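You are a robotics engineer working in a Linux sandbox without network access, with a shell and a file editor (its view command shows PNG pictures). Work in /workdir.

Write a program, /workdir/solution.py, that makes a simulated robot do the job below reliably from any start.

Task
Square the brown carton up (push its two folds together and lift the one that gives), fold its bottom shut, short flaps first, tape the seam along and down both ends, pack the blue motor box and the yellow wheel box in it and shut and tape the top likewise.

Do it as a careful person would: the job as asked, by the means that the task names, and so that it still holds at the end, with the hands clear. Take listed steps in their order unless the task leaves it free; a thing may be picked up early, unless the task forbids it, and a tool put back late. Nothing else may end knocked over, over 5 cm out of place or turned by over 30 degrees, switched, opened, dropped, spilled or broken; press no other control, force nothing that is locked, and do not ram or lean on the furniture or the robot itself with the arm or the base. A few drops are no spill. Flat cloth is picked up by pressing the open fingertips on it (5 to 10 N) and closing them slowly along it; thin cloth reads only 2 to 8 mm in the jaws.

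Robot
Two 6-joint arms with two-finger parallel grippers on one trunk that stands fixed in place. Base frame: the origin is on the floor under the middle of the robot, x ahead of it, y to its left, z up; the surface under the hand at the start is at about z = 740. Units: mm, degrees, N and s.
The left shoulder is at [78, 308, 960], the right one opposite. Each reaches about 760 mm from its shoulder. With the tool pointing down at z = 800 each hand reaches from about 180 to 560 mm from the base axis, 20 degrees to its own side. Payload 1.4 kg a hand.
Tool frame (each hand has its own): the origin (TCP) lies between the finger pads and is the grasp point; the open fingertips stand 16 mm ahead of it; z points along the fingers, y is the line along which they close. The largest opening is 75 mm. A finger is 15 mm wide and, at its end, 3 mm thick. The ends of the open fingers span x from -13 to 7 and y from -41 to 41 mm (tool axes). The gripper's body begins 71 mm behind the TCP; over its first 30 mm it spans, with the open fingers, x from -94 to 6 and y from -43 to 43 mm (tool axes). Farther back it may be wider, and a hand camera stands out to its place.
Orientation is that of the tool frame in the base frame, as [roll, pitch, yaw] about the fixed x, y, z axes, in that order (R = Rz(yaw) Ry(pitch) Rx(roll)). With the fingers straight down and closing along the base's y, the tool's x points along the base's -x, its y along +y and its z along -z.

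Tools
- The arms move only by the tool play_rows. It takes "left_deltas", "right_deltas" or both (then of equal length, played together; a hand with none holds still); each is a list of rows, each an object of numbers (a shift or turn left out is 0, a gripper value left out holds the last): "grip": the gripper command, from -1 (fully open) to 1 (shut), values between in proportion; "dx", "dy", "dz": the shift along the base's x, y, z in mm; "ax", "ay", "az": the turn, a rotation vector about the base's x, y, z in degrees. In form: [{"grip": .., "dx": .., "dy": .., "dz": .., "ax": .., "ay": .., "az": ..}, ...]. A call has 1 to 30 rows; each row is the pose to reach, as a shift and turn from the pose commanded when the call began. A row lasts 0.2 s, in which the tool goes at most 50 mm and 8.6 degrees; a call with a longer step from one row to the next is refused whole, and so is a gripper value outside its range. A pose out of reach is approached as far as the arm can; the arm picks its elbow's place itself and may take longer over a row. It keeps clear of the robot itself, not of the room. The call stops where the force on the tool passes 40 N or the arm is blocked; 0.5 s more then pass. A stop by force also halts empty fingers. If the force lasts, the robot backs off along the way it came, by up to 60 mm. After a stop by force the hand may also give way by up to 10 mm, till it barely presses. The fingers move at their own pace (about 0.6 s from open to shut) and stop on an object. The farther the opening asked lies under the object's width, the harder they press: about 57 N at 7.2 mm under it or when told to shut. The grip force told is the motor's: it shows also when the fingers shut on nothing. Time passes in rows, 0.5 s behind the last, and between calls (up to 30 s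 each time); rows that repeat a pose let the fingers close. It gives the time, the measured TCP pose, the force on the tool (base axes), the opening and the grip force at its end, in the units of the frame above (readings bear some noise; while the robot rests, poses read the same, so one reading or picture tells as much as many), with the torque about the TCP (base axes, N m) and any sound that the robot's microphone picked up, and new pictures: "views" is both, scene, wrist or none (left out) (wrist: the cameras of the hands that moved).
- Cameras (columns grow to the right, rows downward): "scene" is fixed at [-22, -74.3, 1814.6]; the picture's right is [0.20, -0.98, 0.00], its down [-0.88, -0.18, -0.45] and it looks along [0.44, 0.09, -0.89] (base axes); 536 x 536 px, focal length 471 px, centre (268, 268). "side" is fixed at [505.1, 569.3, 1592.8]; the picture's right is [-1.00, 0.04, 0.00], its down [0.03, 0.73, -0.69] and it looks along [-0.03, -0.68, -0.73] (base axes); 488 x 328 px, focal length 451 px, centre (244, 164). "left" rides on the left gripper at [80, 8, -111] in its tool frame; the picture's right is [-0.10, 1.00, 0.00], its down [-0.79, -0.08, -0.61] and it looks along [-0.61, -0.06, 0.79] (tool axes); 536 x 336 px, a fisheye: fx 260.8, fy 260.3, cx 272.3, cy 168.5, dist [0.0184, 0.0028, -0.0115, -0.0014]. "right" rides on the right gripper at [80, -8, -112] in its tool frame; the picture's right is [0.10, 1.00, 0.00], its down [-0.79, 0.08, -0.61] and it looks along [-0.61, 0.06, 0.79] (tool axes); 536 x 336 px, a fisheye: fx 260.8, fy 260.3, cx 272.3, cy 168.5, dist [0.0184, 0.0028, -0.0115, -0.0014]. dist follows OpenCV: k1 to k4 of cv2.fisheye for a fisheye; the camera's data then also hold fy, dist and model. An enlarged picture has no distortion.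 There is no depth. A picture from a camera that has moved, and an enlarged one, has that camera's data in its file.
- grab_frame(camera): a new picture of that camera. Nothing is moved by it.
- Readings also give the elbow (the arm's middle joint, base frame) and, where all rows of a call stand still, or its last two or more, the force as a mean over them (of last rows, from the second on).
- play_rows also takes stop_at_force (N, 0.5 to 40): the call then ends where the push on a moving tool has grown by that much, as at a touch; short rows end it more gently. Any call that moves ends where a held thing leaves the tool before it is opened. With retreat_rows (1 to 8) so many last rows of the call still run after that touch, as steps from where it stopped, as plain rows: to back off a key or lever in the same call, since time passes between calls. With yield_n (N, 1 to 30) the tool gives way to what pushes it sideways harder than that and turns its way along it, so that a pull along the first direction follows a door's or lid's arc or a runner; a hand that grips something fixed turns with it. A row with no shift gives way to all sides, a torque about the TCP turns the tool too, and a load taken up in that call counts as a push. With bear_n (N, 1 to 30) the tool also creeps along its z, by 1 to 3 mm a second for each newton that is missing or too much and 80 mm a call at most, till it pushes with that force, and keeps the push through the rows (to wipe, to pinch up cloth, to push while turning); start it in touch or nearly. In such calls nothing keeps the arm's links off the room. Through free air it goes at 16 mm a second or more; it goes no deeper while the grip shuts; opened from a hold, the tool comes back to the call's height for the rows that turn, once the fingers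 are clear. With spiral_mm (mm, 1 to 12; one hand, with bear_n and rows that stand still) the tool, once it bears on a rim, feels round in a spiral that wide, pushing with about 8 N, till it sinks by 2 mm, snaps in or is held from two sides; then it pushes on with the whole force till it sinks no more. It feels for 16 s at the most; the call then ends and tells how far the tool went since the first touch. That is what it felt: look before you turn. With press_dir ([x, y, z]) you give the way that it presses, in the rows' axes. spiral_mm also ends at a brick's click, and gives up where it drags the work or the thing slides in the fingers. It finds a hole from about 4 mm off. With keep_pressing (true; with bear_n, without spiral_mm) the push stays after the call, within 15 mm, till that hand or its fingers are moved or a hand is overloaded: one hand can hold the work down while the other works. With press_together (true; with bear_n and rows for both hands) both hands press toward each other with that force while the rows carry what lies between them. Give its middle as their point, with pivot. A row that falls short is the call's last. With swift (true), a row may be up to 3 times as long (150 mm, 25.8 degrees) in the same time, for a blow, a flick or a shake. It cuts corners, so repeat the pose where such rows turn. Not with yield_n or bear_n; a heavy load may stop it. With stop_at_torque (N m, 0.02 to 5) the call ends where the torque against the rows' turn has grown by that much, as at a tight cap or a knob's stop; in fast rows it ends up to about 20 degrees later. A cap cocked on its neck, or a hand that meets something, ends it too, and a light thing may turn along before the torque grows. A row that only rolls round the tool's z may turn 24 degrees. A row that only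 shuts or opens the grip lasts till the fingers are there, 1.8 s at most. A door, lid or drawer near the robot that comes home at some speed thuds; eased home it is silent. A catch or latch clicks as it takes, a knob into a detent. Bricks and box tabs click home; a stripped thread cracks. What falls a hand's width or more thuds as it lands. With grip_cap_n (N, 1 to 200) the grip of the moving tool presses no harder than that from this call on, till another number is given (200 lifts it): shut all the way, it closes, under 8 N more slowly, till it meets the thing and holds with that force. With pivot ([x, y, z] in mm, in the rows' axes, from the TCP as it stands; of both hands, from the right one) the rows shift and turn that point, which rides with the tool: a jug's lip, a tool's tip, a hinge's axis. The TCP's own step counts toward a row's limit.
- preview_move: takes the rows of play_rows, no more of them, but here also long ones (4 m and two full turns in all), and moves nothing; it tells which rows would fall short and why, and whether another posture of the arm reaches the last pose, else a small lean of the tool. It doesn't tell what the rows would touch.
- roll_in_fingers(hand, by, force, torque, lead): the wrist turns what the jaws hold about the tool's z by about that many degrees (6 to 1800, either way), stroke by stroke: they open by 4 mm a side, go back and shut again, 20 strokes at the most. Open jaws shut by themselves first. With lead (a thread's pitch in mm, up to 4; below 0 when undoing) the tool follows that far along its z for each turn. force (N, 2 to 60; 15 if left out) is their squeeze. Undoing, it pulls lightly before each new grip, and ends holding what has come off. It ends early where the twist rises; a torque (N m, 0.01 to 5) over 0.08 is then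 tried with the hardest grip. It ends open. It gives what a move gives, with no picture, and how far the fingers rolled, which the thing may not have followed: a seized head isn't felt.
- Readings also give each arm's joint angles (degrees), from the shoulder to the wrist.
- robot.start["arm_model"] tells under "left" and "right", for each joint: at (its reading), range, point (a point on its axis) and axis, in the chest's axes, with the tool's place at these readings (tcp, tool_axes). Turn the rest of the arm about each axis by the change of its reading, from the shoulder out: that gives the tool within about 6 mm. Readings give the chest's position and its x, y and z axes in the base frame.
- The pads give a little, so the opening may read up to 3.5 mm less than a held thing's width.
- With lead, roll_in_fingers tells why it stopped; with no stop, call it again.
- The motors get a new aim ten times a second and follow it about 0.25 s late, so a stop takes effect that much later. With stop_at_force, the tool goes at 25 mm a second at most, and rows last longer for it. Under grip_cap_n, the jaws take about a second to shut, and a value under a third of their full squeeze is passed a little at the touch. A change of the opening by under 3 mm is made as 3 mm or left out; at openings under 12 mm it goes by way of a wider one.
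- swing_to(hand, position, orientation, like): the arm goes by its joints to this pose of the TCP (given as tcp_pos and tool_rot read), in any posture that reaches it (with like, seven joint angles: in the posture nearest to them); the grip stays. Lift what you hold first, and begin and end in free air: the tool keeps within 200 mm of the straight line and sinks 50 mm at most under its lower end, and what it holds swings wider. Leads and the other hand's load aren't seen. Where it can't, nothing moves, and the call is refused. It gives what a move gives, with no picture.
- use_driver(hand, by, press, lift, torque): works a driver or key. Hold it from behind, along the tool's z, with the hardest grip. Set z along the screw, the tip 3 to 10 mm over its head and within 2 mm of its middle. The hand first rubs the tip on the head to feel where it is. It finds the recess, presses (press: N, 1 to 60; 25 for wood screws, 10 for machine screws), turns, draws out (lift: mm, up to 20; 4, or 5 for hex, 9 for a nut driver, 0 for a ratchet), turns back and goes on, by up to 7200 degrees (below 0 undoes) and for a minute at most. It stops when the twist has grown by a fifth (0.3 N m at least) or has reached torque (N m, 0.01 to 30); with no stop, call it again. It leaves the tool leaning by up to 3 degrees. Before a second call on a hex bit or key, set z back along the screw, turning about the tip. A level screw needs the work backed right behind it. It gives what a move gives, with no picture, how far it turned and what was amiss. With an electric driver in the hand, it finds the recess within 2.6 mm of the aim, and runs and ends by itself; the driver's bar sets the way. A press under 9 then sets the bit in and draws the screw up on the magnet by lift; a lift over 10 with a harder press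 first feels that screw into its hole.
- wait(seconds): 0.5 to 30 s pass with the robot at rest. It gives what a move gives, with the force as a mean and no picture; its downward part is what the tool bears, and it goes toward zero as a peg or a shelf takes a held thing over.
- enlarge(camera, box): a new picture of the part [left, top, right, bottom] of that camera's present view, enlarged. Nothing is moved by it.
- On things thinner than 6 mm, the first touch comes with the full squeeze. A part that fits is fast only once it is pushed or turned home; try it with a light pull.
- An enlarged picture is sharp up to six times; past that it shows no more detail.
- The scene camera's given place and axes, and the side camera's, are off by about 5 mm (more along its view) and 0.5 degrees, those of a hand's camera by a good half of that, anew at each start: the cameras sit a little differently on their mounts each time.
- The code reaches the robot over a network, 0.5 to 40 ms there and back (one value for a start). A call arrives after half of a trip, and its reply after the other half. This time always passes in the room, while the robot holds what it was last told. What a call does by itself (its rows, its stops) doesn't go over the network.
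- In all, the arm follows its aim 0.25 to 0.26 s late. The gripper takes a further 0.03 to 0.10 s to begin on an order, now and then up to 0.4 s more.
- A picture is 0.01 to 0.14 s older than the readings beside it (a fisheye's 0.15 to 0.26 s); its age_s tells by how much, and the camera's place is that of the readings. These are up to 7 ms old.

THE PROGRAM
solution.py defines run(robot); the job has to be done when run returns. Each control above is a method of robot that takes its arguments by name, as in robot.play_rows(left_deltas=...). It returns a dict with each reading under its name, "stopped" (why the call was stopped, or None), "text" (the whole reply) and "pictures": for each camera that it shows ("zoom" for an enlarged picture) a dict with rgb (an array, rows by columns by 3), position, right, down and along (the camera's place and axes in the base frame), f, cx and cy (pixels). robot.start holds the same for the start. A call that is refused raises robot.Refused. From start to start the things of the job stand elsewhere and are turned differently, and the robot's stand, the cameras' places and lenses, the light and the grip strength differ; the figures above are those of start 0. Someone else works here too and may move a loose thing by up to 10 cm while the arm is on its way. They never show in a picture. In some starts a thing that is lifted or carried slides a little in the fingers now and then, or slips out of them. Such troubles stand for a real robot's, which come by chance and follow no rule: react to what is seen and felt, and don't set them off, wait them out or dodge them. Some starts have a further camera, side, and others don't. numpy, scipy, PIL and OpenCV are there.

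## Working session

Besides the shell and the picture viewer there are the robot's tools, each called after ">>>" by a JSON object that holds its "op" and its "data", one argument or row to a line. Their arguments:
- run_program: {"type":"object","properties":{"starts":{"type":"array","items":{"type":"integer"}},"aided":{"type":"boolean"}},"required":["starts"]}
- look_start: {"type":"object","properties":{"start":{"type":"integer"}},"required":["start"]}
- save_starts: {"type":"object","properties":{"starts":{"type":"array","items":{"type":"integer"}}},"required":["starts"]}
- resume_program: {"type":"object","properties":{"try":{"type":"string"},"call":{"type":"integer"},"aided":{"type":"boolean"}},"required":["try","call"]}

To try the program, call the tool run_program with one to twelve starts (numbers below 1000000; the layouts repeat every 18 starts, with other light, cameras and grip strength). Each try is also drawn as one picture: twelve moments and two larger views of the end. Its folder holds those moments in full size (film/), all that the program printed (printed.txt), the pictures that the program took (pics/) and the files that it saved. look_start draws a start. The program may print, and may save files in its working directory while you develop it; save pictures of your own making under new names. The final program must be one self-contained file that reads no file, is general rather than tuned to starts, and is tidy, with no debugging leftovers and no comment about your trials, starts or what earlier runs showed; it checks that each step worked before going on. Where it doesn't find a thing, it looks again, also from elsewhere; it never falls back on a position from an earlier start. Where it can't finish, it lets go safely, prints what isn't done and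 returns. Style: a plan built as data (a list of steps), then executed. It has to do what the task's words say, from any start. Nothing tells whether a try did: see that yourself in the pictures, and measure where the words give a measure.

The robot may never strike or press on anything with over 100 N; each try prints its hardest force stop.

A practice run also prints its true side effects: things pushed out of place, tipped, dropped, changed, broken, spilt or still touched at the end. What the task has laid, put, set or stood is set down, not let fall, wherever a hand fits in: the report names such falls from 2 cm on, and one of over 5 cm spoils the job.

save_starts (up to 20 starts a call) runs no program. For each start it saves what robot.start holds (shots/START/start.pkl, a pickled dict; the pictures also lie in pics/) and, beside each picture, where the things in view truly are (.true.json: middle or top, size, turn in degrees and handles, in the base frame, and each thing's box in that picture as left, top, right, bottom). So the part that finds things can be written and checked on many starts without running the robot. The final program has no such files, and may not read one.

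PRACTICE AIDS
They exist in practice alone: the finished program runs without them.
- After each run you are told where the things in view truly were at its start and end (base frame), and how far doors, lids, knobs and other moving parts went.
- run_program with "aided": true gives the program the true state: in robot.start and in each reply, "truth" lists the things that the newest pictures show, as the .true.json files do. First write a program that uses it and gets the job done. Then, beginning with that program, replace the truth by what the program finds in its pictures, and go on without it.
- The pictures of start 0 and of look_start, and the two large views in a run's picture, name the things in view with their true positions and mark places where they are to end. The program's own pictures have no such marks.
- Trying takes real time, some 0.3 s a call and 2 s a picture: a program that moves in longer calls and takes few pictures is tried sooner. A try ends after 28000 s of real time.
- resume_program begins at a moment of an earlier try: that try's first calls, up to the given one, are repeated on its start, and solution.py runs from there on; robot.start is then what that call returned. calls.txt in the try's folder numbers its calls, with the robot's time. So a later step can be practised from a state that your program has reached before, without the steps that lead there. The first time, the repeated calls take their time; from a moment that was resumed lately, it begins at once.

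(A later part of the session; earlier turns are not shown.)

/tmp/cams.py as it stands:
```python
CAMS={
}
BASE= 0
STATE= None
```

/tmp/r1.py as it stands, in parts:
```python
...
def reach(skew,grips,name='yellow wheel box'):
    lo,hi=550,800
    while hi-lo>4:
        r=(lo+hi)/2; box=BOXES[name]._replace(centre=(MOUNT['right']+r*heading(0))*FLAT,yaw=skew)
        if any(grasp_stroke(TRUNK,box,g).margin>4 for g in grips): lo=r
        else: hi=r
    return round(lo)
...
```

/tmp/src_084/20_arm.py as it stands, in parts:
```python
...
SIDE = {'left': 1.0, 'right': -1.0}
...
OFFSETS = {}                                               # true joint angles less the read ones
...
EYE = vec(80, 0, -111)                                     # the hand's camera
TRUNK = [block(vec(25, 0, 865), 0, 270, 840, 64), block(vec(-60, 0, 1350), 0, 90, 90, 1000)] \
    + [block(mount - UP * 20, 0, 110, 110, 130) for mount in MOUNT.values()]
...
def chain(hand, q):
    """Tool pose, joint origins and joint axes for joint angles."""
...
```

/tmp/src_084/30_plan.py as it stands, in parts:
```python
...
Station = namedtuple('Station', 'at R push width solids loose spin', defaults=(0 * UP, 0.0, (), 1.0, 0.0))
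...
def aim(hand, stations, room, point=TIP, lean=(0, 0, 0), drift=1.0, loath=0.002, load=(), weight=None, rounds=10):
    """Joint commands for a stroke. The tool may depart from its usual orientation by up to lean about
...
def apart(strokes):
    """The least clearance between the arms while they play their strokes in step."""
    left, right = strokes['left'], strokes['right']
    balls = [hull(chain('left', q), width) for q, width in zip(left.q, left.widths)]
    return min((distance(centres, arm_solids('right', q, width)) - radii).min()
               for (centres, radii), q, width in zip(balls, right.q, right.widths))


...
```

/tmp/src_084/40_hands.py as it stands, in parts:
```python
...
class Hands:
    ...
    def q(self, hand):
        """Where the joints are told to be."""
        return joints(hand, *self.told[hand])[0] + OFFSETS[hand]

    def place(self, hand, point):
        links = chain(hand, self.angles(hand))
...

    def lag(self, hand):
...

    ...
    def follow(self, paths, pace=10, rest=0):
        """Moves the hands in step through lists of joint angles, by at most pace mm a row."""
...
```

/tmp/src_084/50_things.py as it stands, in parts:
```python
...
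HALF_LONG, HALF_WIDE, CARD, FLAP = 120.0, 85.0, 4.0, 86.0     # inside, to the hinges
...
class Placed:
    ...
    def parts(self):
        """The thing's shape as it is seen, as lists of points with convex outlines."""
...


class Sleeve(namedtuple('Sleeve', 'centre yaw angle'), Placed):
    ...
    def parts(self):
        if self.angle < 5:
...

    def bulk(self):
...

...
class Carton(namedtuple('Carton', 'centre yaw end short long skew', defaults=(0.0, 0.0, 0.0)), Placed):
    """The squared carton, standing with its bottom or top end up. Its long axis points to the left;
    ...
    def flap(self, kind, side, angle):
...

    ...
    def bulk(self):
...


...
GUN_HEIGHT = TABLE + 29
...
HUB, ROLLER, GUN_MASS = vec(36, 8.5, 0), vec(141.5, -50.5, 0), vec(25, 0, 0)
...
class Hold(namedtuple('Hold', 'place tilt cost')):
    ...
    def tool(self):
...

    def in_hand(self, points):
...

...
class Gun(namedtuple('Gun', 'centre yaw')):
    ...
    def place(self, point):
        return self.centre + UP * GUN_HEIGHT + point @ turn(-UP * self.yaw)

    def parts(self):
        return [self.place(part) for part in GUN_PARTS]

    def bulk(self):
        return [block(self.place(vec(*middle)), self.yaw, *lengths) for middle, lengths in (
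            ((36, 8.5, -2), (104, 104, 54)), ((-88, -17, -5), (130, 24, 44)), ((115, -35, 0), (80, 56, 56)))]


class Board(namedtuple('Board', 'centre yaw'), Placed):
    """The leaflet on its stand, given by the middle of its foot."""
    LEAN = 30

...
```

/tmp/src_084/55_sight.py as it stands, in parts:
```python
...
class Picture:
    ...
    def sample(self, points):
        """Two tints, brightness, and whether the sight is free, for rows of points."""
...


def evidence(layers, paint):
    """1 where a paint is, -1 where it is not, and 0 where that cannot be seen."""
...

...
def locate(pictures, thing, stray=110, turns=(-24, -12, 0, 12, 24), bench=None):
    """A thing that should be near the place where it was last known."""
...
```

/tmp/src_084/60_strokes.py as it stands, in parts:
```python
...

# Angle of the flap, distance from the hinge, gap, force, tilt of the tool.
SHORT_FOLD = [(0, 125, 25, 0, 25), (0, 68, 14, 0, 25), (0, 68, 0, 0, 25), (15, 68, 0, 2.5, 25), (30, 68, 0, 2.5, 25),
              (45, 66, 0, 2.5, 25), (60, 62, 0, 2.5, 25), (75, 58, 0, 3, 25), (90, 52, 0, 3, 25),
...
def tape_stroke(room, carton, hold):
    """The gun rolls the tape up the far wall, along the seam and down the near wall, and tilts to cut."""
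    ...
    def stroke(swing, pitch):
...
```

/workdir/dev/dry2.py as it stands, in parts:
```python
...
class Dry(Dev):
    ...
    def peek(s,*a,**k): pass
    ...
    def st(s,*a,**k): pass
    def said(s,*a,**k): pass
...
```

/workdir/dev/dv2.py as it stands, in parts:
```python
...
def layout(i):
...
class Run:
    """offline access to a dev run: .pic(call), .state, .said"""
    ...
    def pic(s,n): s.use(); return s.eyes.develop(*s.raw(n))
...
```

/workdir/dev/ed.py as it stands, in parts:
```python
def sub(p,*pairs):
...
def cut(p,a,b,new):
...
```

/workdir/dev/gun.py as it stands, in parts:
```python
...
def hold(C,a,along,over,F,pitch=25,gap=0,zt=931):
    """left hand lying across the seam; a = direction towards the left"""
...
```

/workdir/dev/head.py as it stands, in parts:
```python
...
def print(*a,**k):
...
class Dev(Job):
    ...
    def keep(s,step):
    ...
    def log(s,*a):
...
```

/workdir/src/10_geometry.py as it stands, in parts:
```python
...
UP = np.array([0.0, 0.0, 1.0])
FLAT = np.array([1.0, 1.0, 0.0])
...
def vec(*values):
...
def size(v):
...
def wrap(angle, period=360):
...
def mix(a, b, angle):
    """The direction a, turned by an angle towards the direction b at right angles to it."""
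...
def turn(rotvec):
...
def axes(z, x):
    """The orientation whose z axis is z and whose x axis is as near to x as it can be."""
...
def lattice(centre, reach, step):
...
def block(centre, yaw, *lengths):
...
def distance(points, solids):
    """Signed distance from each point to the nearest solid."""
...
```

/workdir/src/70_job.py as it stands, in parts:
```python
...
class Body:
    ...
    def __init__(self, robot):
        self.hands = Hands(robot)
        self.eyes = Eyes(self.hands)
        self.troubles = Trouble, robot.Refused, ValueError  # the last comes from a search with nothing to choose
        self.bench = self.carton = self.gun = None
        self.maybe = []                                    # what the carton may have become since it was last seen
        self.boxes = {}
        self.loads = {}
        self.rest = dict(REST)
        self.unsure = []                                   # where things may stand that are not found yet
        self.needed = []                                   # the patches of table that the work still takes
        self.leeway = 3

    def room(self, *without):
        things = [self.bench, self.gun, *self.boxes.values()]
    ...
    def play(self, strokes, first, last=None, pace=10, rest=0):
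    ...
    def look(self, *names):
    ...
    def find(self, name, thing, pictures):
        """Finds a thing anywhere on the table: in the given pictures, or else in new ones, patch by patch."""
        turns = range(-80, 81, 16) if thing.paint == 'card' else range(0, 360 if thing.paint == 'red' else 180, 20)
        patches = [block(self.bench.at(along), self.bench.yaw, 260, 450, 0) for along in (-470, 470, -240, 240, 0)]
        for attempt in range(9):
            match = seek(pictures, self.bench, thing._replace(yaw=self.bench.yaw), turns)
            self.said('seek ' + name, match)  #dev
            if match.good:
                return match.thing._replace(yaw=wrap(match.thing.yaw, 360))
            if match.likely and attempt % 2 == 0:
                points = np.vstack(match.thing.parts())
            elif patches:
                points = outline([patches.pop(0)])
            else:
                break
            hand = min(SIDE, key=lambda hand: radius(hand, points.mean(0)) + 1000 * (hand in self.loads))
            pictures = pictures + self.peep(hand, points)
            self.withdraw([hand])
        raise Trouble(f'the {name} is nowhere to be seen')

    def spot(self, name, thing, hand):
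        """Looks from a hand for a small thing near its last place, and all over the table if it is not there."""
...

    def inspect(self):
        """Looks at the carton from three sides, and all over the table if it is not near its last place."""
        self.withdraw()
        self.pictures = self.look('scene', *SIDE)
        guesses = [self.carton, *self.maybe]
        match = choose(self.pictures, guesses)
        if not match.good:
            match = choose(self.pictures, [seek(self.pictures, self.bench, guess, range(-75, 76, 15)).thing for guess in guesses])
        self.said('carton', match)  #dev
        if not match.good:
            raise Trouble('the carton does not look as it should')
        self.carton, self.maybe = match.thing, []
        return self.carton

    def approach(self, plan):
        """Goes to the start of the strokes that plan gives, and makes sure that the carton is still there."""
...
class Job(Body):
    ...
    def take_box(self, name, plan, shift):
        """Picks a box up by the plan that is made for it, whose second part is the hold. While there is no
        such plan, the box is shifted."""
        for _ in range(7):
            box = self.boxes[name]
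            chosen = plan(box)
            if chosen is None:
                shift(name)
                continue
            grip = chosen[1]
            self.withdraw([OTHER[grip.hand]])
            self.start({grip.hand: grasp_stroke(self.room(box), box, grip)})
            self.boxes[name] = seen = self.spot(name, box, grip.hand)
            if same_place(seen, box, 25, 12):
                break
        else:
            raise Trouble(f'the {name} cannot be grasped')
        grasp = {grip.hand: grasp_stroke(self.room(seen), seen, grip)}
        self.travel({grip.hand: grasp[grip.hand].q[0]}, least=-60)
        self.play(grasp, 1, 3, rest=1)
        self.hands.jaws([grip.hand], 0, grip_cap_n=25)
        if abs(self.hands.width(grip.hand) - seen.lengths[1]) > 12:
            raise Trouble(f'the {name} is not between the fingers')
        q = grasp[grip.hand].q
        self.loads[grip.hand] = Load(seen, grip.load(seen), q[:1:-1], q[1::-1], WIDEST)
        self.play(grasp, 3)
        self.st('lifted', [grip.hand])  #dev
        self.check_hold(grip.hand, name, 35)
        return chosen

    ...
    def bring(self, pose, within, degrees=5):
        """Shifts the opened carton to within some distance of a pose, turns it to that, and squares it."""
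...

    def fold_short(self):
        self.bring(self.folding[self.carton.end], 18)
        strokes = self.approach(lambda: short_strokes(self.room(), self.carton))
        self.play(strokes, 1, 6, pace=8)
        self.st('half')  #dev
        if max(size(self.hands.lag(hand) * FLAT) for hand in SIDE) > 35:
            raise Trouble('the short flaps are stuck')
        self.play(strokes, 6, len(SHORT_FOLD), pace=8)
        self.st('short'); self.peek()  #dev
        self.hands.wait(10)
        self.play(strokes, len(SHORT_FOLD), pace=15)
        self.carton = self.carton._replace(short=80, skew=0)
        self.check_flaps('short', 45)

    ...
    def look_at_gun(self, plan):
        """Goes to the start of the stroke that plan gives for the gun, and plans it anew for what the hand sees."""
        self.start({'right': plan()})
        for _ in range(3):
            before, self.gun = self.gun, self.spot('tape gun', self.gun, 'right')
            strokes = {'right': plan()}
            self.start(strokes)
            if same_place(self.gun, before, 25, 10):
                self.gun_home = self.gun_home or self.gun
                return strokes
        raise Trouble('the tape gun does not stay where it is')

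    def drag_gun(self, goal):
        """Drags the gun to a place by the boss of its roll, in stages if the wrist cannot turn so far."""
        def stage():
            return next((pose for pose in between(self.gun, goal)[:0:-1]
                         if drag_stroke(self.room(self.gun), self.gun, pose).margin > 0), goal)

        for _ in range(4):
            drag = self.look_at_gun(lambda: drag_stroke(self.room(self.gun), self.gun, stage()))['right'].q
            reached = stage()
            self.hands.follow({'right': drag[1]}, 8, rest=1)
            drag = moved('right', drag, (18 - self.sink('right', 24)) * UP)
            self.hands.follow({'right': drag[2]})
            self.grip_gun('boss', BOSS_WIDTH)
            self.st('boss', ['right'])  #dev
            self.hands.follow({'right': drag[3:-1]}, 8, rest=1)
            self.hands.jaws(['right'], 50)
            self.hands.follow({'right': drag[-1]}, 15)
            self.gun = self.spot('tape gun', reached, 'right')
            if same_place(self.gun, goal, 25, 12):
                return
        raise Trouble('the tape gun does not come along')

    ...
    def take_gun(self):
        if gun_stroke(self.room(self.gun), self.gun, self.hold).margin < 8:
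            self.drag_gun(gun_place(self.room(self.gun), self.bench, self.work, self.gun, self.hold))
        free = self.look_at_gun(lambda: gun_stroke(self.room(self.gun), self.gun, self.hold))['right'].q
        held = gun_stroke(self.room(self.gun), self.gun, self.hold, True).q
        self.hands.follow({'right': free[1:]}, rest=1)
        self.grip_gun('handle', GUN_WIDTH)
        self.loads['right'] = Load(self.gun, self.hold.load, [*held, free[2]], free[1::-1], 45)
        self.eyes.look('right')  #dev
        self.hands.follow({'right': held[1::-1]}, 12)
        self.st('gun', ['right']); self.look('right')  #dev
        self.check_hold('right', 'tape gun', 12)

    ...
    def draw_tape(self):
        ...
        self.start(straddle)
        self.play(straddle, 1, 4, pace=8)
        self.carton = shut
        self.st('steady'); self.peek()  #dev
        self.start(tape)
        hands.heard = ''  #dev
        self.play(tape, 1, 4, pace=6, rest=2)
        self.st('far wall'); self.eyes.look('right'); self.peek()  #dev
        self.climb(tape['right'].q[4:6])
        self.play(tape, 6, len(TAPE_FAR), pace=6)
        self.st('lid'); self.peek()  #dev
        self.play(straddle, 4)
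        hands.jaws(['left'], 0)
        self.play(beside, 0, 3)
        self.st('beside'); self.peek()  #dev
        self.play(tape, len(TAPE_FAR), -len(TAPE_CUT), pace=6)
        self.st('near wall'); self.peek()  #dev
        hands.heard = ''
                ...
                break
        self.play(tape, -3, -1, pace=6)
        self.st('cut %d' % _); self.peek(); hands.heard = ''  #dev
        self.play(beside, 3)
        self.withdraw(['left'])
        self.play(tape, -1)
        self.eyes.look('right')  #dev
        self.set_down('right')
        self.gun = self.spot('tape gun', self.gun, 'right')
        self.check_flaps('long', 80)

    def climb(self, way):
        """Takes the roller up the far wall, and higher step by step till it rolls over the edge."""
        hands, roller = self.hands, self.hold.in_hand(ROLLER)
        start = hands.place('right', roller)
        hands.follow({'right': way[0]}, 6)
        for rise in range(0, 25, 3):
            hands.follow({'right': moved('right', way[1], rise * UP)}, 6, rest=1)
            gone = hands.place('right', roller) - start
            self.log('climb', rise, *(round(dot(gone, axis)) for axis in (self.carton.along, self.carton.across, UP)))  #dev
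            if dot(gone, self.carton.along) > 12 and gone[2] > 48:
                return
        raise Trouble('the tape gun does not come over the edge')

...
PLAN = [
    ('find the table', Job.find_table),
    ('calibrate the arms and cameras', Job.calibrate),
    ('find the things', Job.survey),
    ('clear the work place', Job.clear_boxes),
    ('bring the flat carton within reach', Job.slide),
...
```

```bash
cd /workdir && cat > /tmp/g6.py <<'E'
exec(open('/workdir/dev/dv2.py').read())
import re
SL=np.array([(x,0,z) for x in range(-8,31,2) for z in range(-20,9,2)],float)
def face(r,n,slides):
    p=r.pic(n); l=chain('right',r.shots[n][1]['right'][0]+OFFSETS['right'])
    return evidence(p.sample(l.tcp+r.cal['hold'].in_hand(lattice(HUB,54,3)+24*UP+slides[:,None])@l.R.T),'red')
for d in sorted(glob.glob('/workdir/runs/084*')+glob.glob('/workdir/runs/079*')):
    r=Run(d); log=open(d+'/log.txt').read(); out=[]
    for g in [int(x) for x in re.findall(r'\[(\d+)\] gun ',log)]:
        ns=[n for n,(name,a) in r.shots.items() if name=='right' and g-1<=n<g+45 and a['right'][1]<30][:4]
        b=face(r,ns[0],0*SL[:1]); o=[]
        for n in ns[1:]:
            a=face(r,n,SL); known=np.abs(a*b); miss=(known-a*b).sum(1)/(known.sum(1)+1)/2
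            k=miss.argmin(); o.append(f"{SL[k,0]:.0f},{SL[k,2]:.0f}({100*miss[k]:.1f})")
        out.append(' '.join(o))
    print(os.path.basename(d),r.cal['hold'].place,' | '.join(out))
E
python3 /tmp/g6.py
cat > /tmp/g7.py <<'E'
exec(open('/workdir/dev/dv2.py').read())
for i in range(18):
    g=layout(i)[2]
    print(i,g.centre[:2],g.yaw,[round(float(distance(g.place(vec(x,-17,0))*FLAT+865*UP,TRUNK[:1]))) for x in (-150,-88,-30,36)])
E
python3 /tmp/g7.py
```

```text
079_start72 -38 0,0(0.2) 0,4(2.7) 0,2(0.3) | 0,0(0.2) 2,6(2.0) 0,0(0.5)
079_start74 -38 0,0(0.0) 2,0(0.3) 0,-2(1.4) | 0,0(0.5) 2,-2(0.9) 0,-4(2.0)
079_start76 -60 30,6(0.0) 30,8(0.0) 30,8(0.0) | 30,8(0.0) 30,8(0.0) 30,8(0.0) | 30,8(0.0) 0,8(1.4) | 30,8(0.0) 2,6(1.3) | 30,8(0.0) 14,6(0.0)
079_start78 -38 0,0(0.2) 2,8(2.9) 2,6(0.8) | 0,0(0.6) 2,8(2.3) 2,4(0.5)
079_start79 -38 0,-2(0.4) 2,6(1.7) 0,2(0.3) | 2,-2(1.1) 0,-2(1.4) 0,-2(0.9)
079_start80 -38 0,0(0.1) 0,4(0.9) 0,2(0.2) | 0,0(0.5) 0,2(0.5) 0,0(0.2)
079_start81 -38 0,0(0.3) 0,-4(1.6) -2,-8(2.4) | 0,0(0.0) 0,-4(0.4) -2,-6(1.5)
079_start82 -38 0,0(0.3) 2,8(1.2) 0,4(0.1) | 0,0(0.2) 2,8(1.6) 2,8(0.7)
079_start83 -38 0,0(0.3) 4,6(1.2) | 0,0(0.3) 4,6(0.9) 2,0(1.9)
079_start84 -38 0,0(0.5) 0,4(2.0) 0,4(0.9) | 0,0(0.2) 0,4(1.1) 0,2(0.3)
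079_start86 -38 0,0(0.2) 2,8(1.2)
079_start88 -38 0,0(0.5) 0,2(0.2) -2,-4(0.5) | 0,0(0.0) 4,0(0.2) 4,0(0.4)
084_start100 -38 0,0(0.5) 0,4(1.9) 0,2(0.6) | 0,0(0.1) 2,8(1.9) 2,4(0.6)
084_start101 -38 0,0(0.0) 2,8(1.2) 2,6(0.3) | 0,2(0.0) 2,6(1.1) 2,8(0.5)
084_start103 -60 0,0(0.2) 4,-10(0.2) 4,-16(0.2) | 0,2(0.0) 4,-12(0.2) 4,-18(0.9)
084_start104 -38 0,0(0.2) 28,2(2.6) 30,4(2.6) | 0,0(0.4) 10,4(0.3) 6,8(1.1) | 0,0(0.4) 4,4(0.7) 4,2(0.7)
084_start105 -38 0,0(0.3) -2,-4(0.4) -2,-6(1.6) | 0,0(0.2) -2,-4(0.4) -2,-4(0.4)
084_start107 -38 0,-2(0.6) 2,8(3.1) 2,4(0.9) | 0,0(0.4) 2,8(3.0) 2,6(1.3)
084_start91 -38 0,0(0.2) 0,-4(0.6) -4,-10(1.8) | 0,2(0.3) 0,-4(0.9) 0,-6(1.5)
084_start93 -60 -2,6(0.0) -2,8(0.0) 0,-4(0.0) | 0,0(0.0) 0,4(0.0) 4,2(0.0) | 0,0(0.0) 30,4(0.0) 2,8(0.0)
084_start94 -60 30,6(0.0) 4,-10(0.3) | 30,6(0.0) 2,-6(0.2) | 0,2(0.0) 2,-4(0.1) | 30,6(0.0) 2,-4(0.0) 2,-8(0.5) | 0,-2(0.0) 2,-8(0.2) 2,-10(0.6)
084_start95 -38 0,0(0.0) 2,6(1.5) 2,6(0.4) | 0,-2(0.5) 2,6(1.5) 0,2(0.6)
084_start96 -38 0,0(0.0) 0,-8(1.3) 0,-6(2.3) | 0,0(0.2) 0,-6(1.4) -2,-8(1.8)
0 [ 183. -499.] -27.0 [26, 54, 81, 120]
1 [ 302. -644.] -45.0 [132, 187, 241, 304]
2 [ 110. -522.] -55.0 [-11, 40, 87, 141]
3 [ 401. -357.] 24.0 [112, 168, 221, 281]
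4 [ 371. -413.] 11.0 [77, 131, 185, 250]
5 [ 147. -495.] -35.0 [3, 38, 72, 110]
6 [ 218. -566.] -35.0 [74, 109, 145, 197]
7 [ 499. -362.] 10.0 [194, 255, 312, 377]
8 [ 112. -530.] -35.0 [38, 73, 107, 145]
9 [ 454. -346.] 10.0 [149, 210, 267, 332]
10 [  41. -460.] -35.0 [-18, 3, 37, 75]
11 [  31. -442.] -47.0 [-26, -31, 12, 60]
12 [  41. -460.] -35.0 [-18, 3, 37, 75]
13 [ 480. -366.] 34.0 [210, 257, 305, 359]
14 [   6. -495.] -35.0 [17, 38, 72, 110]
15 [ 183. -460.] -35.0 [-32, 3, 37, 86]
16 [ 248. -452.] -18.0 [2, 21, 67, 131]
17 [ 545. -336.] -3.0 [234, 296, 354, 420]
```

```bash
cd /workdir && cat > /tmp/e1.py <<'E'
import sys; sys.path.insert(0,'/workdir/dev')
from ed import *
sub('src/20_arm.py',"block(vec(-60, 0, 1350), 0, 90, 90, 1000)","block(vec(-55, 0, 1350), 0, 104, 96, 1000)")
sub('src/50_things.py','''        return self.centre + UP * GUN_HEIGHT + point @ turn(-UP * self.yaw)

''','''        return self.centre + UP * GUN_HEIGHT + point @ turn(-UP * self.yaw)

    def spun(self, angle):
        """The gun, turned about its hub."""
        turned = self._replace(yaw=self.yaw + angle)
        return turned._replace(centre=self.centre + self.place(HUB) - turned.place(HUB))

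    @property
    def tucked(self):
        """Whether the handle lies under the trunk, where no camera sees it."""
        return distance(self.parts()[0].mean(0) * FLAT + TRUNK[0].centre * UP, TRUNK[:1]) < -12

''')
sub('src/60_strokes.py','''# Angle of the flap, distance from the hinge, gap, force, tilt of the tool.
''','''def spread_strokes(room, carton):
    """With a finger inside each upright long flap, the hands bend both outwards."""
    moves = [(70, 0, 0), (30, 0, 0), (0, 0, 0), (0, 20, 0), (-3, 47, 4), (0, 0, 0), (70, 0, 0)]

    def station(side, flip, rise, out, force):
        hinge, inward = carton.hinge('long', side)
        return Station(hinge - out * inward + (FLAP - 10 + rise) * UP, axes(-UP, flip * carton.along), -force * inward, 40,
                       [carton.flap('short', end, carton.short) for end in (1, -1)])

    return {hand: min((aim(hand, [station(side, flip, *move) for move in moves], room, 0 * UP, lean=(10, 28, 10), drift=0,
                           rounds=4) for flip in (1, -1)), key=lambda stroke: stroke.cost) for hand, side in SIDE.items()}


# Angle of the flap, distance from the hinge, gap, force, tilt of the tool.
''')
sub('src/70_job.py',
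'''            if match.good:
                return match.thing._replace(yaw=wrap(match.thing.yaw, 360))
''','''            if match.good or attempt and match.likely and isinstance(thing, Gun) and match.thing.tucked:
                return match.thing._replace(yaw=wrap(match.thing.yaw, 360))
''',
'''    def inspect(self):
''','''    def spot_gun(self, expected):
        """Under the trunk the gun shows its hub alone, and is taken to be turned as expected."""
        if expected.tucked:
            match = locate(self.look('right'), expected, bench=self.bench)
            self.said('tucked gun', match)  #dev
            if match.likely and not match.good:
                return match.thing.spun(expected.yaw - match.thing.yaw)
        return self.spot('tape gun', expected, 'right')

    def inspect(self):
''',
"before, self.gun = self.gun, self.spot('tape gun', self.gun, 'right')","before, self.gun = self.gun, self.spot_gun(self.gun)",
'''            self.gun = self.spot('tape gun', reached, 'right')
''','''            seen = self.spot_gun(reached)
            if self.gun is self.gun_home and self.gun.tucked:
                self.gun_home = self.gun.spun(wrap(seen.yaw - reached.yaw, 360))
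            self.gun = seen
''',
'''in stages if the wrist cannot turn so far."""''','''in stages if the wrist cannot turn so far.
        Drawn out from under the trunk, it shows how it was turned there."""''',
"        self.gun = self.spot('tape gun', self.gun, 'right')\n","        self.gun = self.spot_gun(self.gun)\n",
"self.play(grasp, 1, 3, rest=1)","self.play(grasp, 1, 3, pace=6, rest=1)",
"self.hands.follow({'right': free[1:]}, rest=1)","self.hands.follow({'right': free[1:]}, 6, rest=1)",
'''        self.climb(tape['right'].q[4:6])
''','''        slid = self.climb(tape['right'].q[4:6])
        if slid > 4:
            tape = {'right': tape_stroke(self.room(), shut, self.hold._replace(place=self.hold.place - slid))}
            self.log('slid', round(slid), round(tape['right'].margin))  #dev
''',
'''        """Takes the roller up the far wall, and higher step by step till it rolls over the edge."""''',
'''        """Takes the roller up the far wall, and higher step by step till it rolls over the edge. Tells how much
        higher than usual that is, which is how far the gun has slid down in the fingers."""''',
"for rise in range(0, 25, 3):","for rise in range(0, 34, 3):",
'''gone[2] > 48:
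                return
''','''gone[2] > 48:
                return gone[2] - 56
''',
'''    def fold_short(self):
        self.bring(self.folding[self.carton.end], 18)
''','''    def spread_long(self):
        """Bends the long flaps outwards, since one that leans in stands in the way of the short ones."""
        self.bring(self.carton._replace(centre=self.work, yaw=self.tape_yaw), 25, 12)
        strokes = self.approach(lambda: spread_strokes(self.room(), self.carton))
        self.play(strokes, 1, 5, pace=6, rest=10)
        self.st('spread'); self.peek(force=True)  #dev
        self.play(strokes, 5, pace=8)
        self.jammed = False
        self.inspect()

    def fold_short(self):
        if self.jammed:
            self.spread_long()
        self.bring(self.folding[self.carton.end], 18)
''',
'''        if max(size(self.hands.lag(hand) * FLAT) for hand in SIDE) > 35:
''','''        self.jammed = max(size(self.hands.lag(hand) * FLAT) for hand in SIDE) > 35
        if self.jammed:
''',
'''        self.leeway = 3

''','''        self.jammed = False                                # whether the short flaps were stuck when last pushed
        self.leeway = 3

''')
E
python3 /tmp/e1.py && grep -n "def hinge" -B2 -A16 src/50_things.py; cat dev/dryall.sh; cat dev/mk2.sh; sed -n 1,200p dev/tail.py 2>/dev/null | head -80; ls dev
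```

```text
120-        return self.centre + UP * (self.rim + 2 * CARD)
121-
122:    def hinge(self, kind, side):
123-        """Middle of an upper flap's hinge, and the level direction in which the flap folds."""
124-        if kind == 'short':
125-            return self.centre + side * HALF_LONG * self.along + self.rim * UP, -side * heading(self.yaw + self.skew)
126-        return self.centre + side * HALF_WIDE * self.sideways + (self.rim + CARD) * UP, -side * self.across
127-
128-    def flap(self, kind, side, angle):
129-        hinge, inward = self.hinge(kind, side)
130-        R = axes(mix(UP, inward, angle), mix(UP, inward, angle + 90))
131-        breadth = 2 * (HALF_WIDE if kind == 'short' else HALF_LONG) - 6
132-        return Solid(hinge + R @ vec(-CARD / 2, 0, FLAP / 2), R, vec(CARD, breadth, FLAP) / 2)
133-
134-    def flaps(self):
135-        return {(kind, side): self.flap(kind, side, getattr(self, kind)) for kind in ('short', 'long') for side in (1, -1)}
136-
137-    def solids(self):
138-        walls = []
#!/bin/bash
cd /workdir; bash dev/mk2.sh 17
python3 dev/dry2.py "${1:-[0,1,2,3,4,5,6,7,8]}" > /tmp/d1.txt 2>&1 &
python3 dev/dry2.py "${2:-[9,10,11,12,13,14,15,16,17]}" > /tmp/d2.txt 2>&1; wait
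cat /tmp/d1.txt /tmp/d2.txt | sed 's/ motor box//; s/ wheel box//; s/  */ /g' | tr '\n' ';' | sed 's/=== /\n/g' | cut -c1-900
#!/bin/bash
# mk2.sh EXP [RUN CALL]: solution.py = src/*.py + dev/head.py + dev/EXP.py
cd /workdir
python3 - <<Q > /tmp/cams.py
import pickle,json,glob,os
state=None; call=int('0$3'); cams={}
if '$2':
    d=glob.glob('runs/$2*')[0]; i=int(d.split('start')[1])
    state=[e for e in json.load(open(d+'/state.json')) if e[0]==call][-1][1]
    for c in ('scene','side'):
        for f in sorted(glob.glob(d+f'/pics/*{c}.json'))[:1]+glob.glob(f'shots/{i}/pics/*{c}.json')[:1]:
            cams.setdefault(c,json.load(open(f)))
print('CAMS={')
for c,p in cams.items():
    print(repr(c),':dict(',','.join(f"{k}=np.array({p[k]})" for k in ('position','right','down','along')),f",f={p['f']},cx={p['cx']},cy={p['cy']},hw={(int(2*p['cy']),int(2*p['cx']))}),")
print('}')
print('BASE=',call); print('STATE=',state)
Q
cat src/*.py /tmp/cams.py dev/head.py > solution.py
if [ -f dev/$1.py ]; then cat dev/$1.py >> solution.py; else echo "def run(robot): Dev(robot).steps($1)" >> solution.py; fi
allm.py
c1.py
cal1.py
cal2.py
cal3.py
calobs.pkl
cam.py
dry.py
dry2.py
dryall.sh
dv.py
dv2.py
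e1.py
e10.py
e11.py
e12.py
e13.py
e14.py
e15.py
e16.py
e17.py
e18.py
e19.py
e2.py
e20.py
e21.py
e22.py
e3.py
e4.py
e5.py
e6.py
e7.py
e8.py
e9.py
ed.py
f1.py
f2.py
f3.py
f4.py
final.sh
g1.py
g2.py
g5.py
gun.py
h1.py
h2.py
head.py
k1.py
kin.py
lay.py
lay2.py
layouts.json
lg.sh
maps.py
maps2.py
mk.sh
mk2.sh
ov.sh
places.py
sheet.py
show.py
sight.pkl
t2.py
t_kin.py
truths.json
xb.py
```

```bash
cd /workdir && cat > /tmp/g8.py <<'E'
exec(open('/workdir/dev/dv2.py').read())
for d in sorted(glob.glob('/workdir/runs/084*')+glob.glob('/workdir/runs/079*')):
    r=Run(d); S=r.cal; room=TRUNK+S['bench'].bulk()
    c=Carton(S['work'],S['tape_yaw'],'top')
    s=spread_strokes(room,c)
    print(os.path.basename(d),int(d.split('start')[1])%18,[(round(x.margin),round(x.cost)) for x in s.values()],round(apart(s)),end=' | ')
E
python3 /tmp/g8.py; echo; cat dev/head.py | sed -n 60,150p
```

```text
079_start72 0 [(-21, 4102), (12, 2)] 3 | 079_start74 2 [(-9, 560), (12, 2)] 17 | 079_start76 4 [(-8, 422), (12, 2)] 15 | 079_start78 6 [(-42, 23973), (12, 2)] 47 | 079_start79 7 [(-8, 395), (12, 2)] 20 | 079_start80 8 [(-8, 517), (13, 2)] 19 | 079_start81 9 [(12, 4), (12, 2)] 23 | 079_start82 10 [(16, 4), (13, 2)] 20 | 079_start83 11 [(19, 4), (12, 2)] 25 | 079_start84 12 [(12, 4), (13, 2)] 20 | 079_start86 14 [(12, 4), (13, 2)] 22 | 079_start88 16 [(-21, 3981), (12, 2)] 2 | 084_start100 10 [(16, 4), (13, 2)] 20 | 084_start101 11 [(12, 4), (13, 2)] 21 | 084_start103 13 [(17, 4), (15, 2)] 19 | 084_start104 14 [(-8, 402), (13, 2)] 24 | 084_start105 15 [(-8, 401), (12, 2)] 23 | 084_start107 17 [(12, 4), (12, 2)] 18 | 084_start91 1 [(-40, 21516), (12, 2)] 43 | 084_start93 3 [(-1, 79), (12, 2)] 9 | 084_start94 4 [(-16, 2054), (12, 2)] 13 | 084_start95 5 [(-8, 403), (12, 2)] 18 | 084_start96 6 [(-42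, 24061), (12, 2)] 47 | 
HELP=True
class Eyes(Eyes):
    def shoot(s,name):
        r=super().shoot(name); jl('shots.jsonl',[s.hands.robot.n,name,enc(r[2])]); return r
class Dev(Job):
    def __init__(s,robot):
        s.r=Count(robot); super().__init__(s.r); s.k=0; s.S=[]; s.loud=True; s.pairs=[]; s.gauge=(0.,0*UP)
        if STATE:
            d=dec(STATE); s.hands.told=d.pop('told'); OFFSETS.update(d.pop('OFFSETS')); s.eyes.__dict__.update(d.pop('eyes_')); s.__dict__.update(d); s.pictures=[]
            if 'folding' not in d and 'work' in d: s.folding={e:place_for(short_strokes,TRUNK+s.bench.bulk(),s.bench,s.work,e) for e in RIM}
    def keep(s,step):
        d={k:v for k,v in s.__dict__.items() if k not in('r','hands','eyes','k','S','loud','pictures','troubles')}; d['told']=s.hands.told; d['step']=step
        d['eyes_']=dict(askew=s.eyes.askew,seats=s.eyes.seats); d['OFFSETS']=OFFSETS
        s.S.append((s.r.n,enc(d))); json.dump(s.S,open('state.json','w'))
    def log(s,*a):
        if a[0]!='margins' or s.loud or min(m for m,c in a[1].values())<3: print('  ',*a)
    def said(s,tag,m,quiet=False):
        th=m.thing; tr=true_thing(s.r.all if tag.startswith('seek') else s.r.T,th)
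        o=f'  [{s.r.n}] {tag} {th.centre[:2]} {th.yaw:.0f} {[v if isinstance(v,str) else round(v) for v in th[2:]] if th.paint=="card" else ""} seen {m.seen:.2f} share {m.share:.2f}'
        if tr:
            if tag.startswith('seek') and m.good and len(s.pairs)<4:
                s.pairs.append((tr.centre,th.centre))
                if len(s.pairs)==4:
                    A,B=np.array(s.pairs).transpose(1,0,2); a,b=A-A.mean(0),B-B.mean(0); w=float(atan2(np.cross(a,b)[:,2].sum(),(a*b).sum()))
                    s.gauge=(w,B.mean(0)-turn(UP*w)@A.mean(0)); print('   gauge %.1f'%w,(B-A).mean(0),'res',(B-A@turn(-UP*w)-s.gauge[1])[:,:2].tolist().__repr__()[:0],np.round(B-A@turn(-UP*w)-s.gauge[1])[:,:2].ravel())
            tr=tr._replace(centre=turn(UP*s.gauge[0])@tr.centre+s.gauge[1],yaw=tr.yaw+s.gauge[0])
            e=th.centre-tr.centre; o+=f' ERR {e[:2]} {th.yaw-tr.yaw:.1f}'+(' '+angles(s.r.T) if th.paint=='card' and not quiet else '')
            if size(e)>8 or abs(th.yaw-tr.yaw)>4: o+=' <<<'
        jl('said.jsonl',[s.r.n,tag,enc(m),enc(tr)])
        if not quiet or '<<<' in o or not m.good: print(o)
    def helped(s,what,call,prior,tol=15):
        got=call(); tr=true_thing(s.r.T,got)
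        if tr is not None:
            tr=tr._replace(centre=turn(UP*s.gauge[0])@tr.centre+s.gauge[1],yaw=tr.yaw+s.gauge[0])
            if size(got.centre-tr.centre)>tol or abs(got.yaw-tr.yaw)>(7 if got.paint=='card' else 16): print('VISIONFAIL',s.r.n,what)
        return got
    def inspect(s,*o):
        s.carton=s.helped('inspect',lambda:Job.inspect(s,*o),s.carton); return s.carton
    def spot(s,name,thing,hand): return s.helped('spot '+name,lambda:Job.spot(s,name,thing,hand),thing)
    def st(s,tag,hs=SIDE):
        o=f'  [{s.r.n}] {tag}'
        for h in hs:
            o+=f" |{h[0]} p{s.hands.place(h,0*UP)} e{s.hands.lag(h)} F{np.array(s.hands.read[h+'_contact_force'])} w{s.hands.width(h):.0f}"
        print(o,{w:s.hands.heard.count(w) for w in('thud','rip','snap','crack','click') if w in s.hands.heard} or '')
    def peek(s,sz=500,force=False):
        if not (s.loud or force) or s.carton is None: return
        at=s.carton.centre+UP*840; c=CAMS.get('scene') or s.r.start['pictures'].get('scene')
        d=at-c['position']; z=d@c['along']; px=np.array([c['cx']+c['f']*(d@c['right'])/z,c['cy']+c['f']*(d@c['down'])/z])
        H,W=c.get('hw') or c['rgb'].shape[:2]; hs=min(sz/2*c['f']/z,H/2-1); px=np.clip(px,[hs,hs],[W-hs,H-hs])
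        p=s.r.enlarge(camera='scene',box=[int(px[0]-hs),int(px[1]-hs),int(px[0]+hs),int(px[1]+hs)])['pictures']['zoom']
        s.k+=1; Image.fromarray(p['rgb']).save(f'x{s.k:02d}.png')
        c=true_carton(s.r.T,s.carton)
        print(f'     x{s.k}',*(() if c is None else (c.centre[:2],round(c.yaw),angles(s.r.T))))
    def troubled(s,e):
        print(''.join(traceback.format_tb(e.__traceback__)[-4:]).replace('File "solution.py", ','').replace('~','').replace('^','')[-600:]); print('TROUBLE in',s.now,':',str(e)[:150]); s.st('now'); s.peek(force=True)
    def steps(s,last,loud=()):
        for k in range(getattr(s,'step',0),last):
            title,f,*a=PLAN[k]; s.keep(k); s.now=k; s.loud=k in loud; print(f'[{s.r.n}] {k} {title} t={s.hands.read.get("t",0):.0f}')
            try:
                if not s.perform(title,lambda s,*a:getattr(s,f.__name__)(*a),*a): shout('GAVE UP in',k); return
            except Exception as e:
                print(traceback.format_exc()[-900:]); shout('CRASH in',k,title,':',repr(e)); s.st('now'); s.peek(force=True); return
        s.keep(last); shout(f'[{s.r.n}] end t={s.hands.read.get("t",0):.0f}')
```

```bash
cd /workdir && time bash dev/dryall.sh '[4,11]' '[13,3]'
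```

```text
start 4; 2 packer [18, 40]; 2 W [ 336. -220.] 118 -60 O [336. 45.] 92 left [336. -68.] F [ 0. 40.] [0. 0.]; 3 hop yellow ('left', 180, 0, 0, 0, 0) [300. 325.] 6; 6 margins {'l': (10, 39), 'r': (-1, 81)}; 7 margins {'l': (1, 37), 'r': (2, 28)}; 8 shove_strokes; 8 couple_strokes; 8 wing_strokes; 8 margins {'r': (0, 36)}; 9 beside margin 22; 9 margins {'r': (2, 46)};Traceback (most recent call last):; File "/workdir/dev/dry2.py", line 44, in <module>; try: getattr(DRY,f.__name__)(*a); ~~~~~~~~~~~~~~~~~~~~~~~^^^^; File "<string>", line 2493, in tape; File "<string>", line 2514, in draw_tape;TypeError: '>' not supported between instances of 'NoneType' and 'int';
start 13; 2 packer [25, 222]; 2 W [432. -64.] 140 -60 O [372. 86.] 100 left [384. -24.] F [0. 0.] [0. 0.]; 3 hop yellow ('left', 180, -18, 0, 0, 0) [475. 400.] 14; 7 margins {'l': (2, 31), 'r': (2, 28)}; 8 wing_strokes; 9 beside margin 25;Traceback (most recent call last):; File "/workdir/dev/dry2.py", line 44, in <module>; try: getattr(DRY,f.__name__)(*a); ~~~~~~~~~~~~~~~~~~~~~~~^^^^; File "<string>", line 2493, in tape; File "<string>", line 2514, in draw_tape;TypeError: '>' not supported between instances of 'NoneType' and 'int';
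real	1m42.886s
user	3m5.716s
sys	0m0.639s
```

```bash
cd /workdir && grep -n "climb" dev/dry2.py; python3 - <<'E'
import sys; sys.path.insert(0,'/workdir/dev')
from ed import *
cut('src/60_strokes.py','def spread_strokes','# Angle of the flap, distance from the hinge, gap, force, tilt','''def spread_strokes(room, carton):
    """With a finger inside each upright long flap, the hands bend both outwards. The left one leans, to reach."""
    moves = [(70, 0, 0), (30, 0, 0), (0, 0, 0), (0, 20, 0), (-3, 47, 4), (0, 0, 0), (70, 0, 0)]

    def station(side, flip, rise, out, force):
        hinge, inward = carton.hinge('long', side)
        return Station(hinge - out * inward + (FLAP - 10 + rise) * UP + 40 * carton.along,
                       axes(mix(-UP, -carton.along, 20 * (side > 0)), flip * carton.along), -force * inward, 40,
                       [carton.flap('short', end, carton.short) for end in (1, -1)])

    return {hand: min((aim(hand, [station(side, flip, *move) for move in moves], room, 0 * UP, lean=(14, 25, 14), drift=0,
                           rounds=5) for flip in (1, -1)), key=lambda stroke: stroke.cost) for hand, side in SIDE.items()}


''')
E
grep -n "def spread_strokes" -A18 src/60_strokes.py | tail -6; python3 /tmp/g8.py
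```

```text
29:    def climb(s,way): s.hands.follow({'right':way})
327-
328-# Angle of the flap, distance from the hinge, gap, force, tilt of the tool.
329-SHORT_FOLD = [(0, 125, 25, 0, 25), (0, 68, 14, 0, 25), (0, 68, 0, 0, 25), (15, 68, 0, 2.5, 25), (30, 68, 0, 2.5, 25),
330-              (45, 66, 0, 2.5, 25), (60, 62, 0, 2.5, 25), (75, 58, 0, 3, 25), (90, 52, 0, 3, 25),
331-              (107, 48, 0, 4, 20), (125, 48, 0, 5, 10), (140, 48, 0, 6, 5), (152, 48, 0, 6, 0)]
332-SHORT_LEAVE = [(107, 48, 0, 0, 20), (70, 55, 0, 0, 25), (25, 115, 0, 0, 25)]
079_start72 0 [(24, 2), (12, 2)] 15 | 079_start74 2 [(30, 2), (14, 2)] 17 | 079_start76 4 [(30, 2), (12, 2)] 11 | 079_start78 6 [(16, 3), (13, 2)] 17 | 079_start79 7 [(30, 2), (14, 2)] 19 | 079_start80 8 [(30, 2), (15, 2)] 18 | 079_start81 9 [(33, 2), (12, 2)] 24 | 079_start82 10 [(34, 2), (12, 2)] 26 | 079_start83 11 [(36, 2), (18, 2)] 29 | 079_start84 12 [(35, 2), (12, 2)] 28 | 079_start86 14 [(36, 2), (18, 2)] 26 | 079_start88 16 [(24, 2), (12, 2)] 18 | 084_start100 10 [(34, 2), (12, 2)] 26 | 084_start101 11 [(35, 2), (15, 2)] 28 | 084_start103 13 [(34, 2), (15, 2)] 21 | 084_start104 14 [(30, 2), (19, 2)] 21 | 084_start105 15 [(30, 2), (13, 2)] 21 | 084_start107 17 [(33, 2), (12, 2)] 29 | 084_start91 1 [(16, 3), (12, 2)] 13 | 084_start93 3 [(32, 2), (12, 2)] 7 | 084_start94 4 [(27, 2), (12, 2)] 12 | 084_start95 5 [(30, 2), (12, 2)] 21 | 084_start96 6 [(16, 3), (12, 2)] 17 | 
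```

```bash
cd /workdir && python3 - <<'E'
import sys; sys.path.insert(0,'/workdir/dev')
from ed import *
sub('src/60_strokes.py',"axes(mix(-UP, -carton.along, 20 * (side > 0)), flip * carton.along), -force * inward, 40,\n                       [carton.flap('short', end, carton.short) for end in (1, -1)])",
"axes(mix(mix(-UP, -carton.along, 20 * (side > 0)), inward, 8), flip * carton.along),\n                       -force * inward, 40, [carton.flap('short', end, carton.short) for end in (1, -1)])")
sub('dev/dry2.py',"def climb(s,way): s.hands.follow({'right':way})","def climb(s,way): s.hands.follow({'right':way}); return 8")
sub('dev/head.py',"title,f,*a=PLAN[k]; s.keep(k);","title,f,*a=PLAN[k]; s.keep(k); s.jammed=s.jammed or (k==13 and FORCE(s));","HELP=True\n","HELP=True\nFORCE=lambda s:s.gun_home.centre[1]<-485 or s.gun_home.centre[0]>520\n")
E
python3 /tmp/g8.py | tr '|' '\n' | awk '{printf "%s:%s ",$2,$NF}'; time bash dev/dryall.sh '[11]' '[4]'
```

```text
0:85 2:50 4:37 6:88 7:54 8:52 9:61 10:61 11:58 12:61 14:53 16:85 10:61 11:59 13:65 14:53 15:53 17:60 1:88 3:50 4:37 5:54 6:88 :  
start 11; 2 packer [204, 32]; 2 W [444. -16.] 145 -38 O [489. 149.] 97 right [428. -32.] F [0. 0.] [0. 0.]; 3 hop yellow ('right', 180, -27, 0, 0, 0) [ 225. -600.] -61; 3 hop blue ('right', 0, -27, 0, 0, 0) [ 150. -725.] 102; 6 margins {'l': (-4, 128), 'r': (2, 31)}; TROUBLE 6 stand it with its bottom up the hands cannot reach there ;dry 100 s, robot 173 s;
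start 4; 2 packer [18, 40]; 2 W [ 336. -220.] 118 -60 O [336. 45.] 92 left [336. -68.] F [ 0. 40.] [0. 0.]; 3 hop yellow ('left', 180, 0, 0, 0, 0) [300. 325.] 6; 6 margins {'l': (10, 39), 'r': (-1, 81)}; 7 margins {'l': (1, 37), 'r': (2, 28)}; 8 shove_strokes; 8 couple_strokes; 8 wing_strokes; 8 margins {'r': (0, 36)}; 9 beside margin 22; 9 margins {'r': (2, 46)}; 10 couple_strokes; 10 margins {'l': (10, 38), 'r': (2, 112)}; 11 pack blue ('left', 180, 0, -14, 0, 0); 11 margins {'l': (-1, 63)}; 12 pack yellow ('left', 180, 0, 0, 0, 0); 13 flap_strokes; 13 margins {'l': (11, 6), 'r': (2, 32)}; 14 wing_strokes; 15 beside margin 24; 15 margins {'r': (0, 49)};dry 144 s, robot 961 s;
real	2m25.039s
user	4m8.646s
sys	0m1.120s
```

```bash
cd /workdir && bash dev/mk2.sh 17 && python3 -m py_compile solution.py && rm -rf /tmp/src_085 && cp -r src /tmp/src_085
```

```text
(no output)
```

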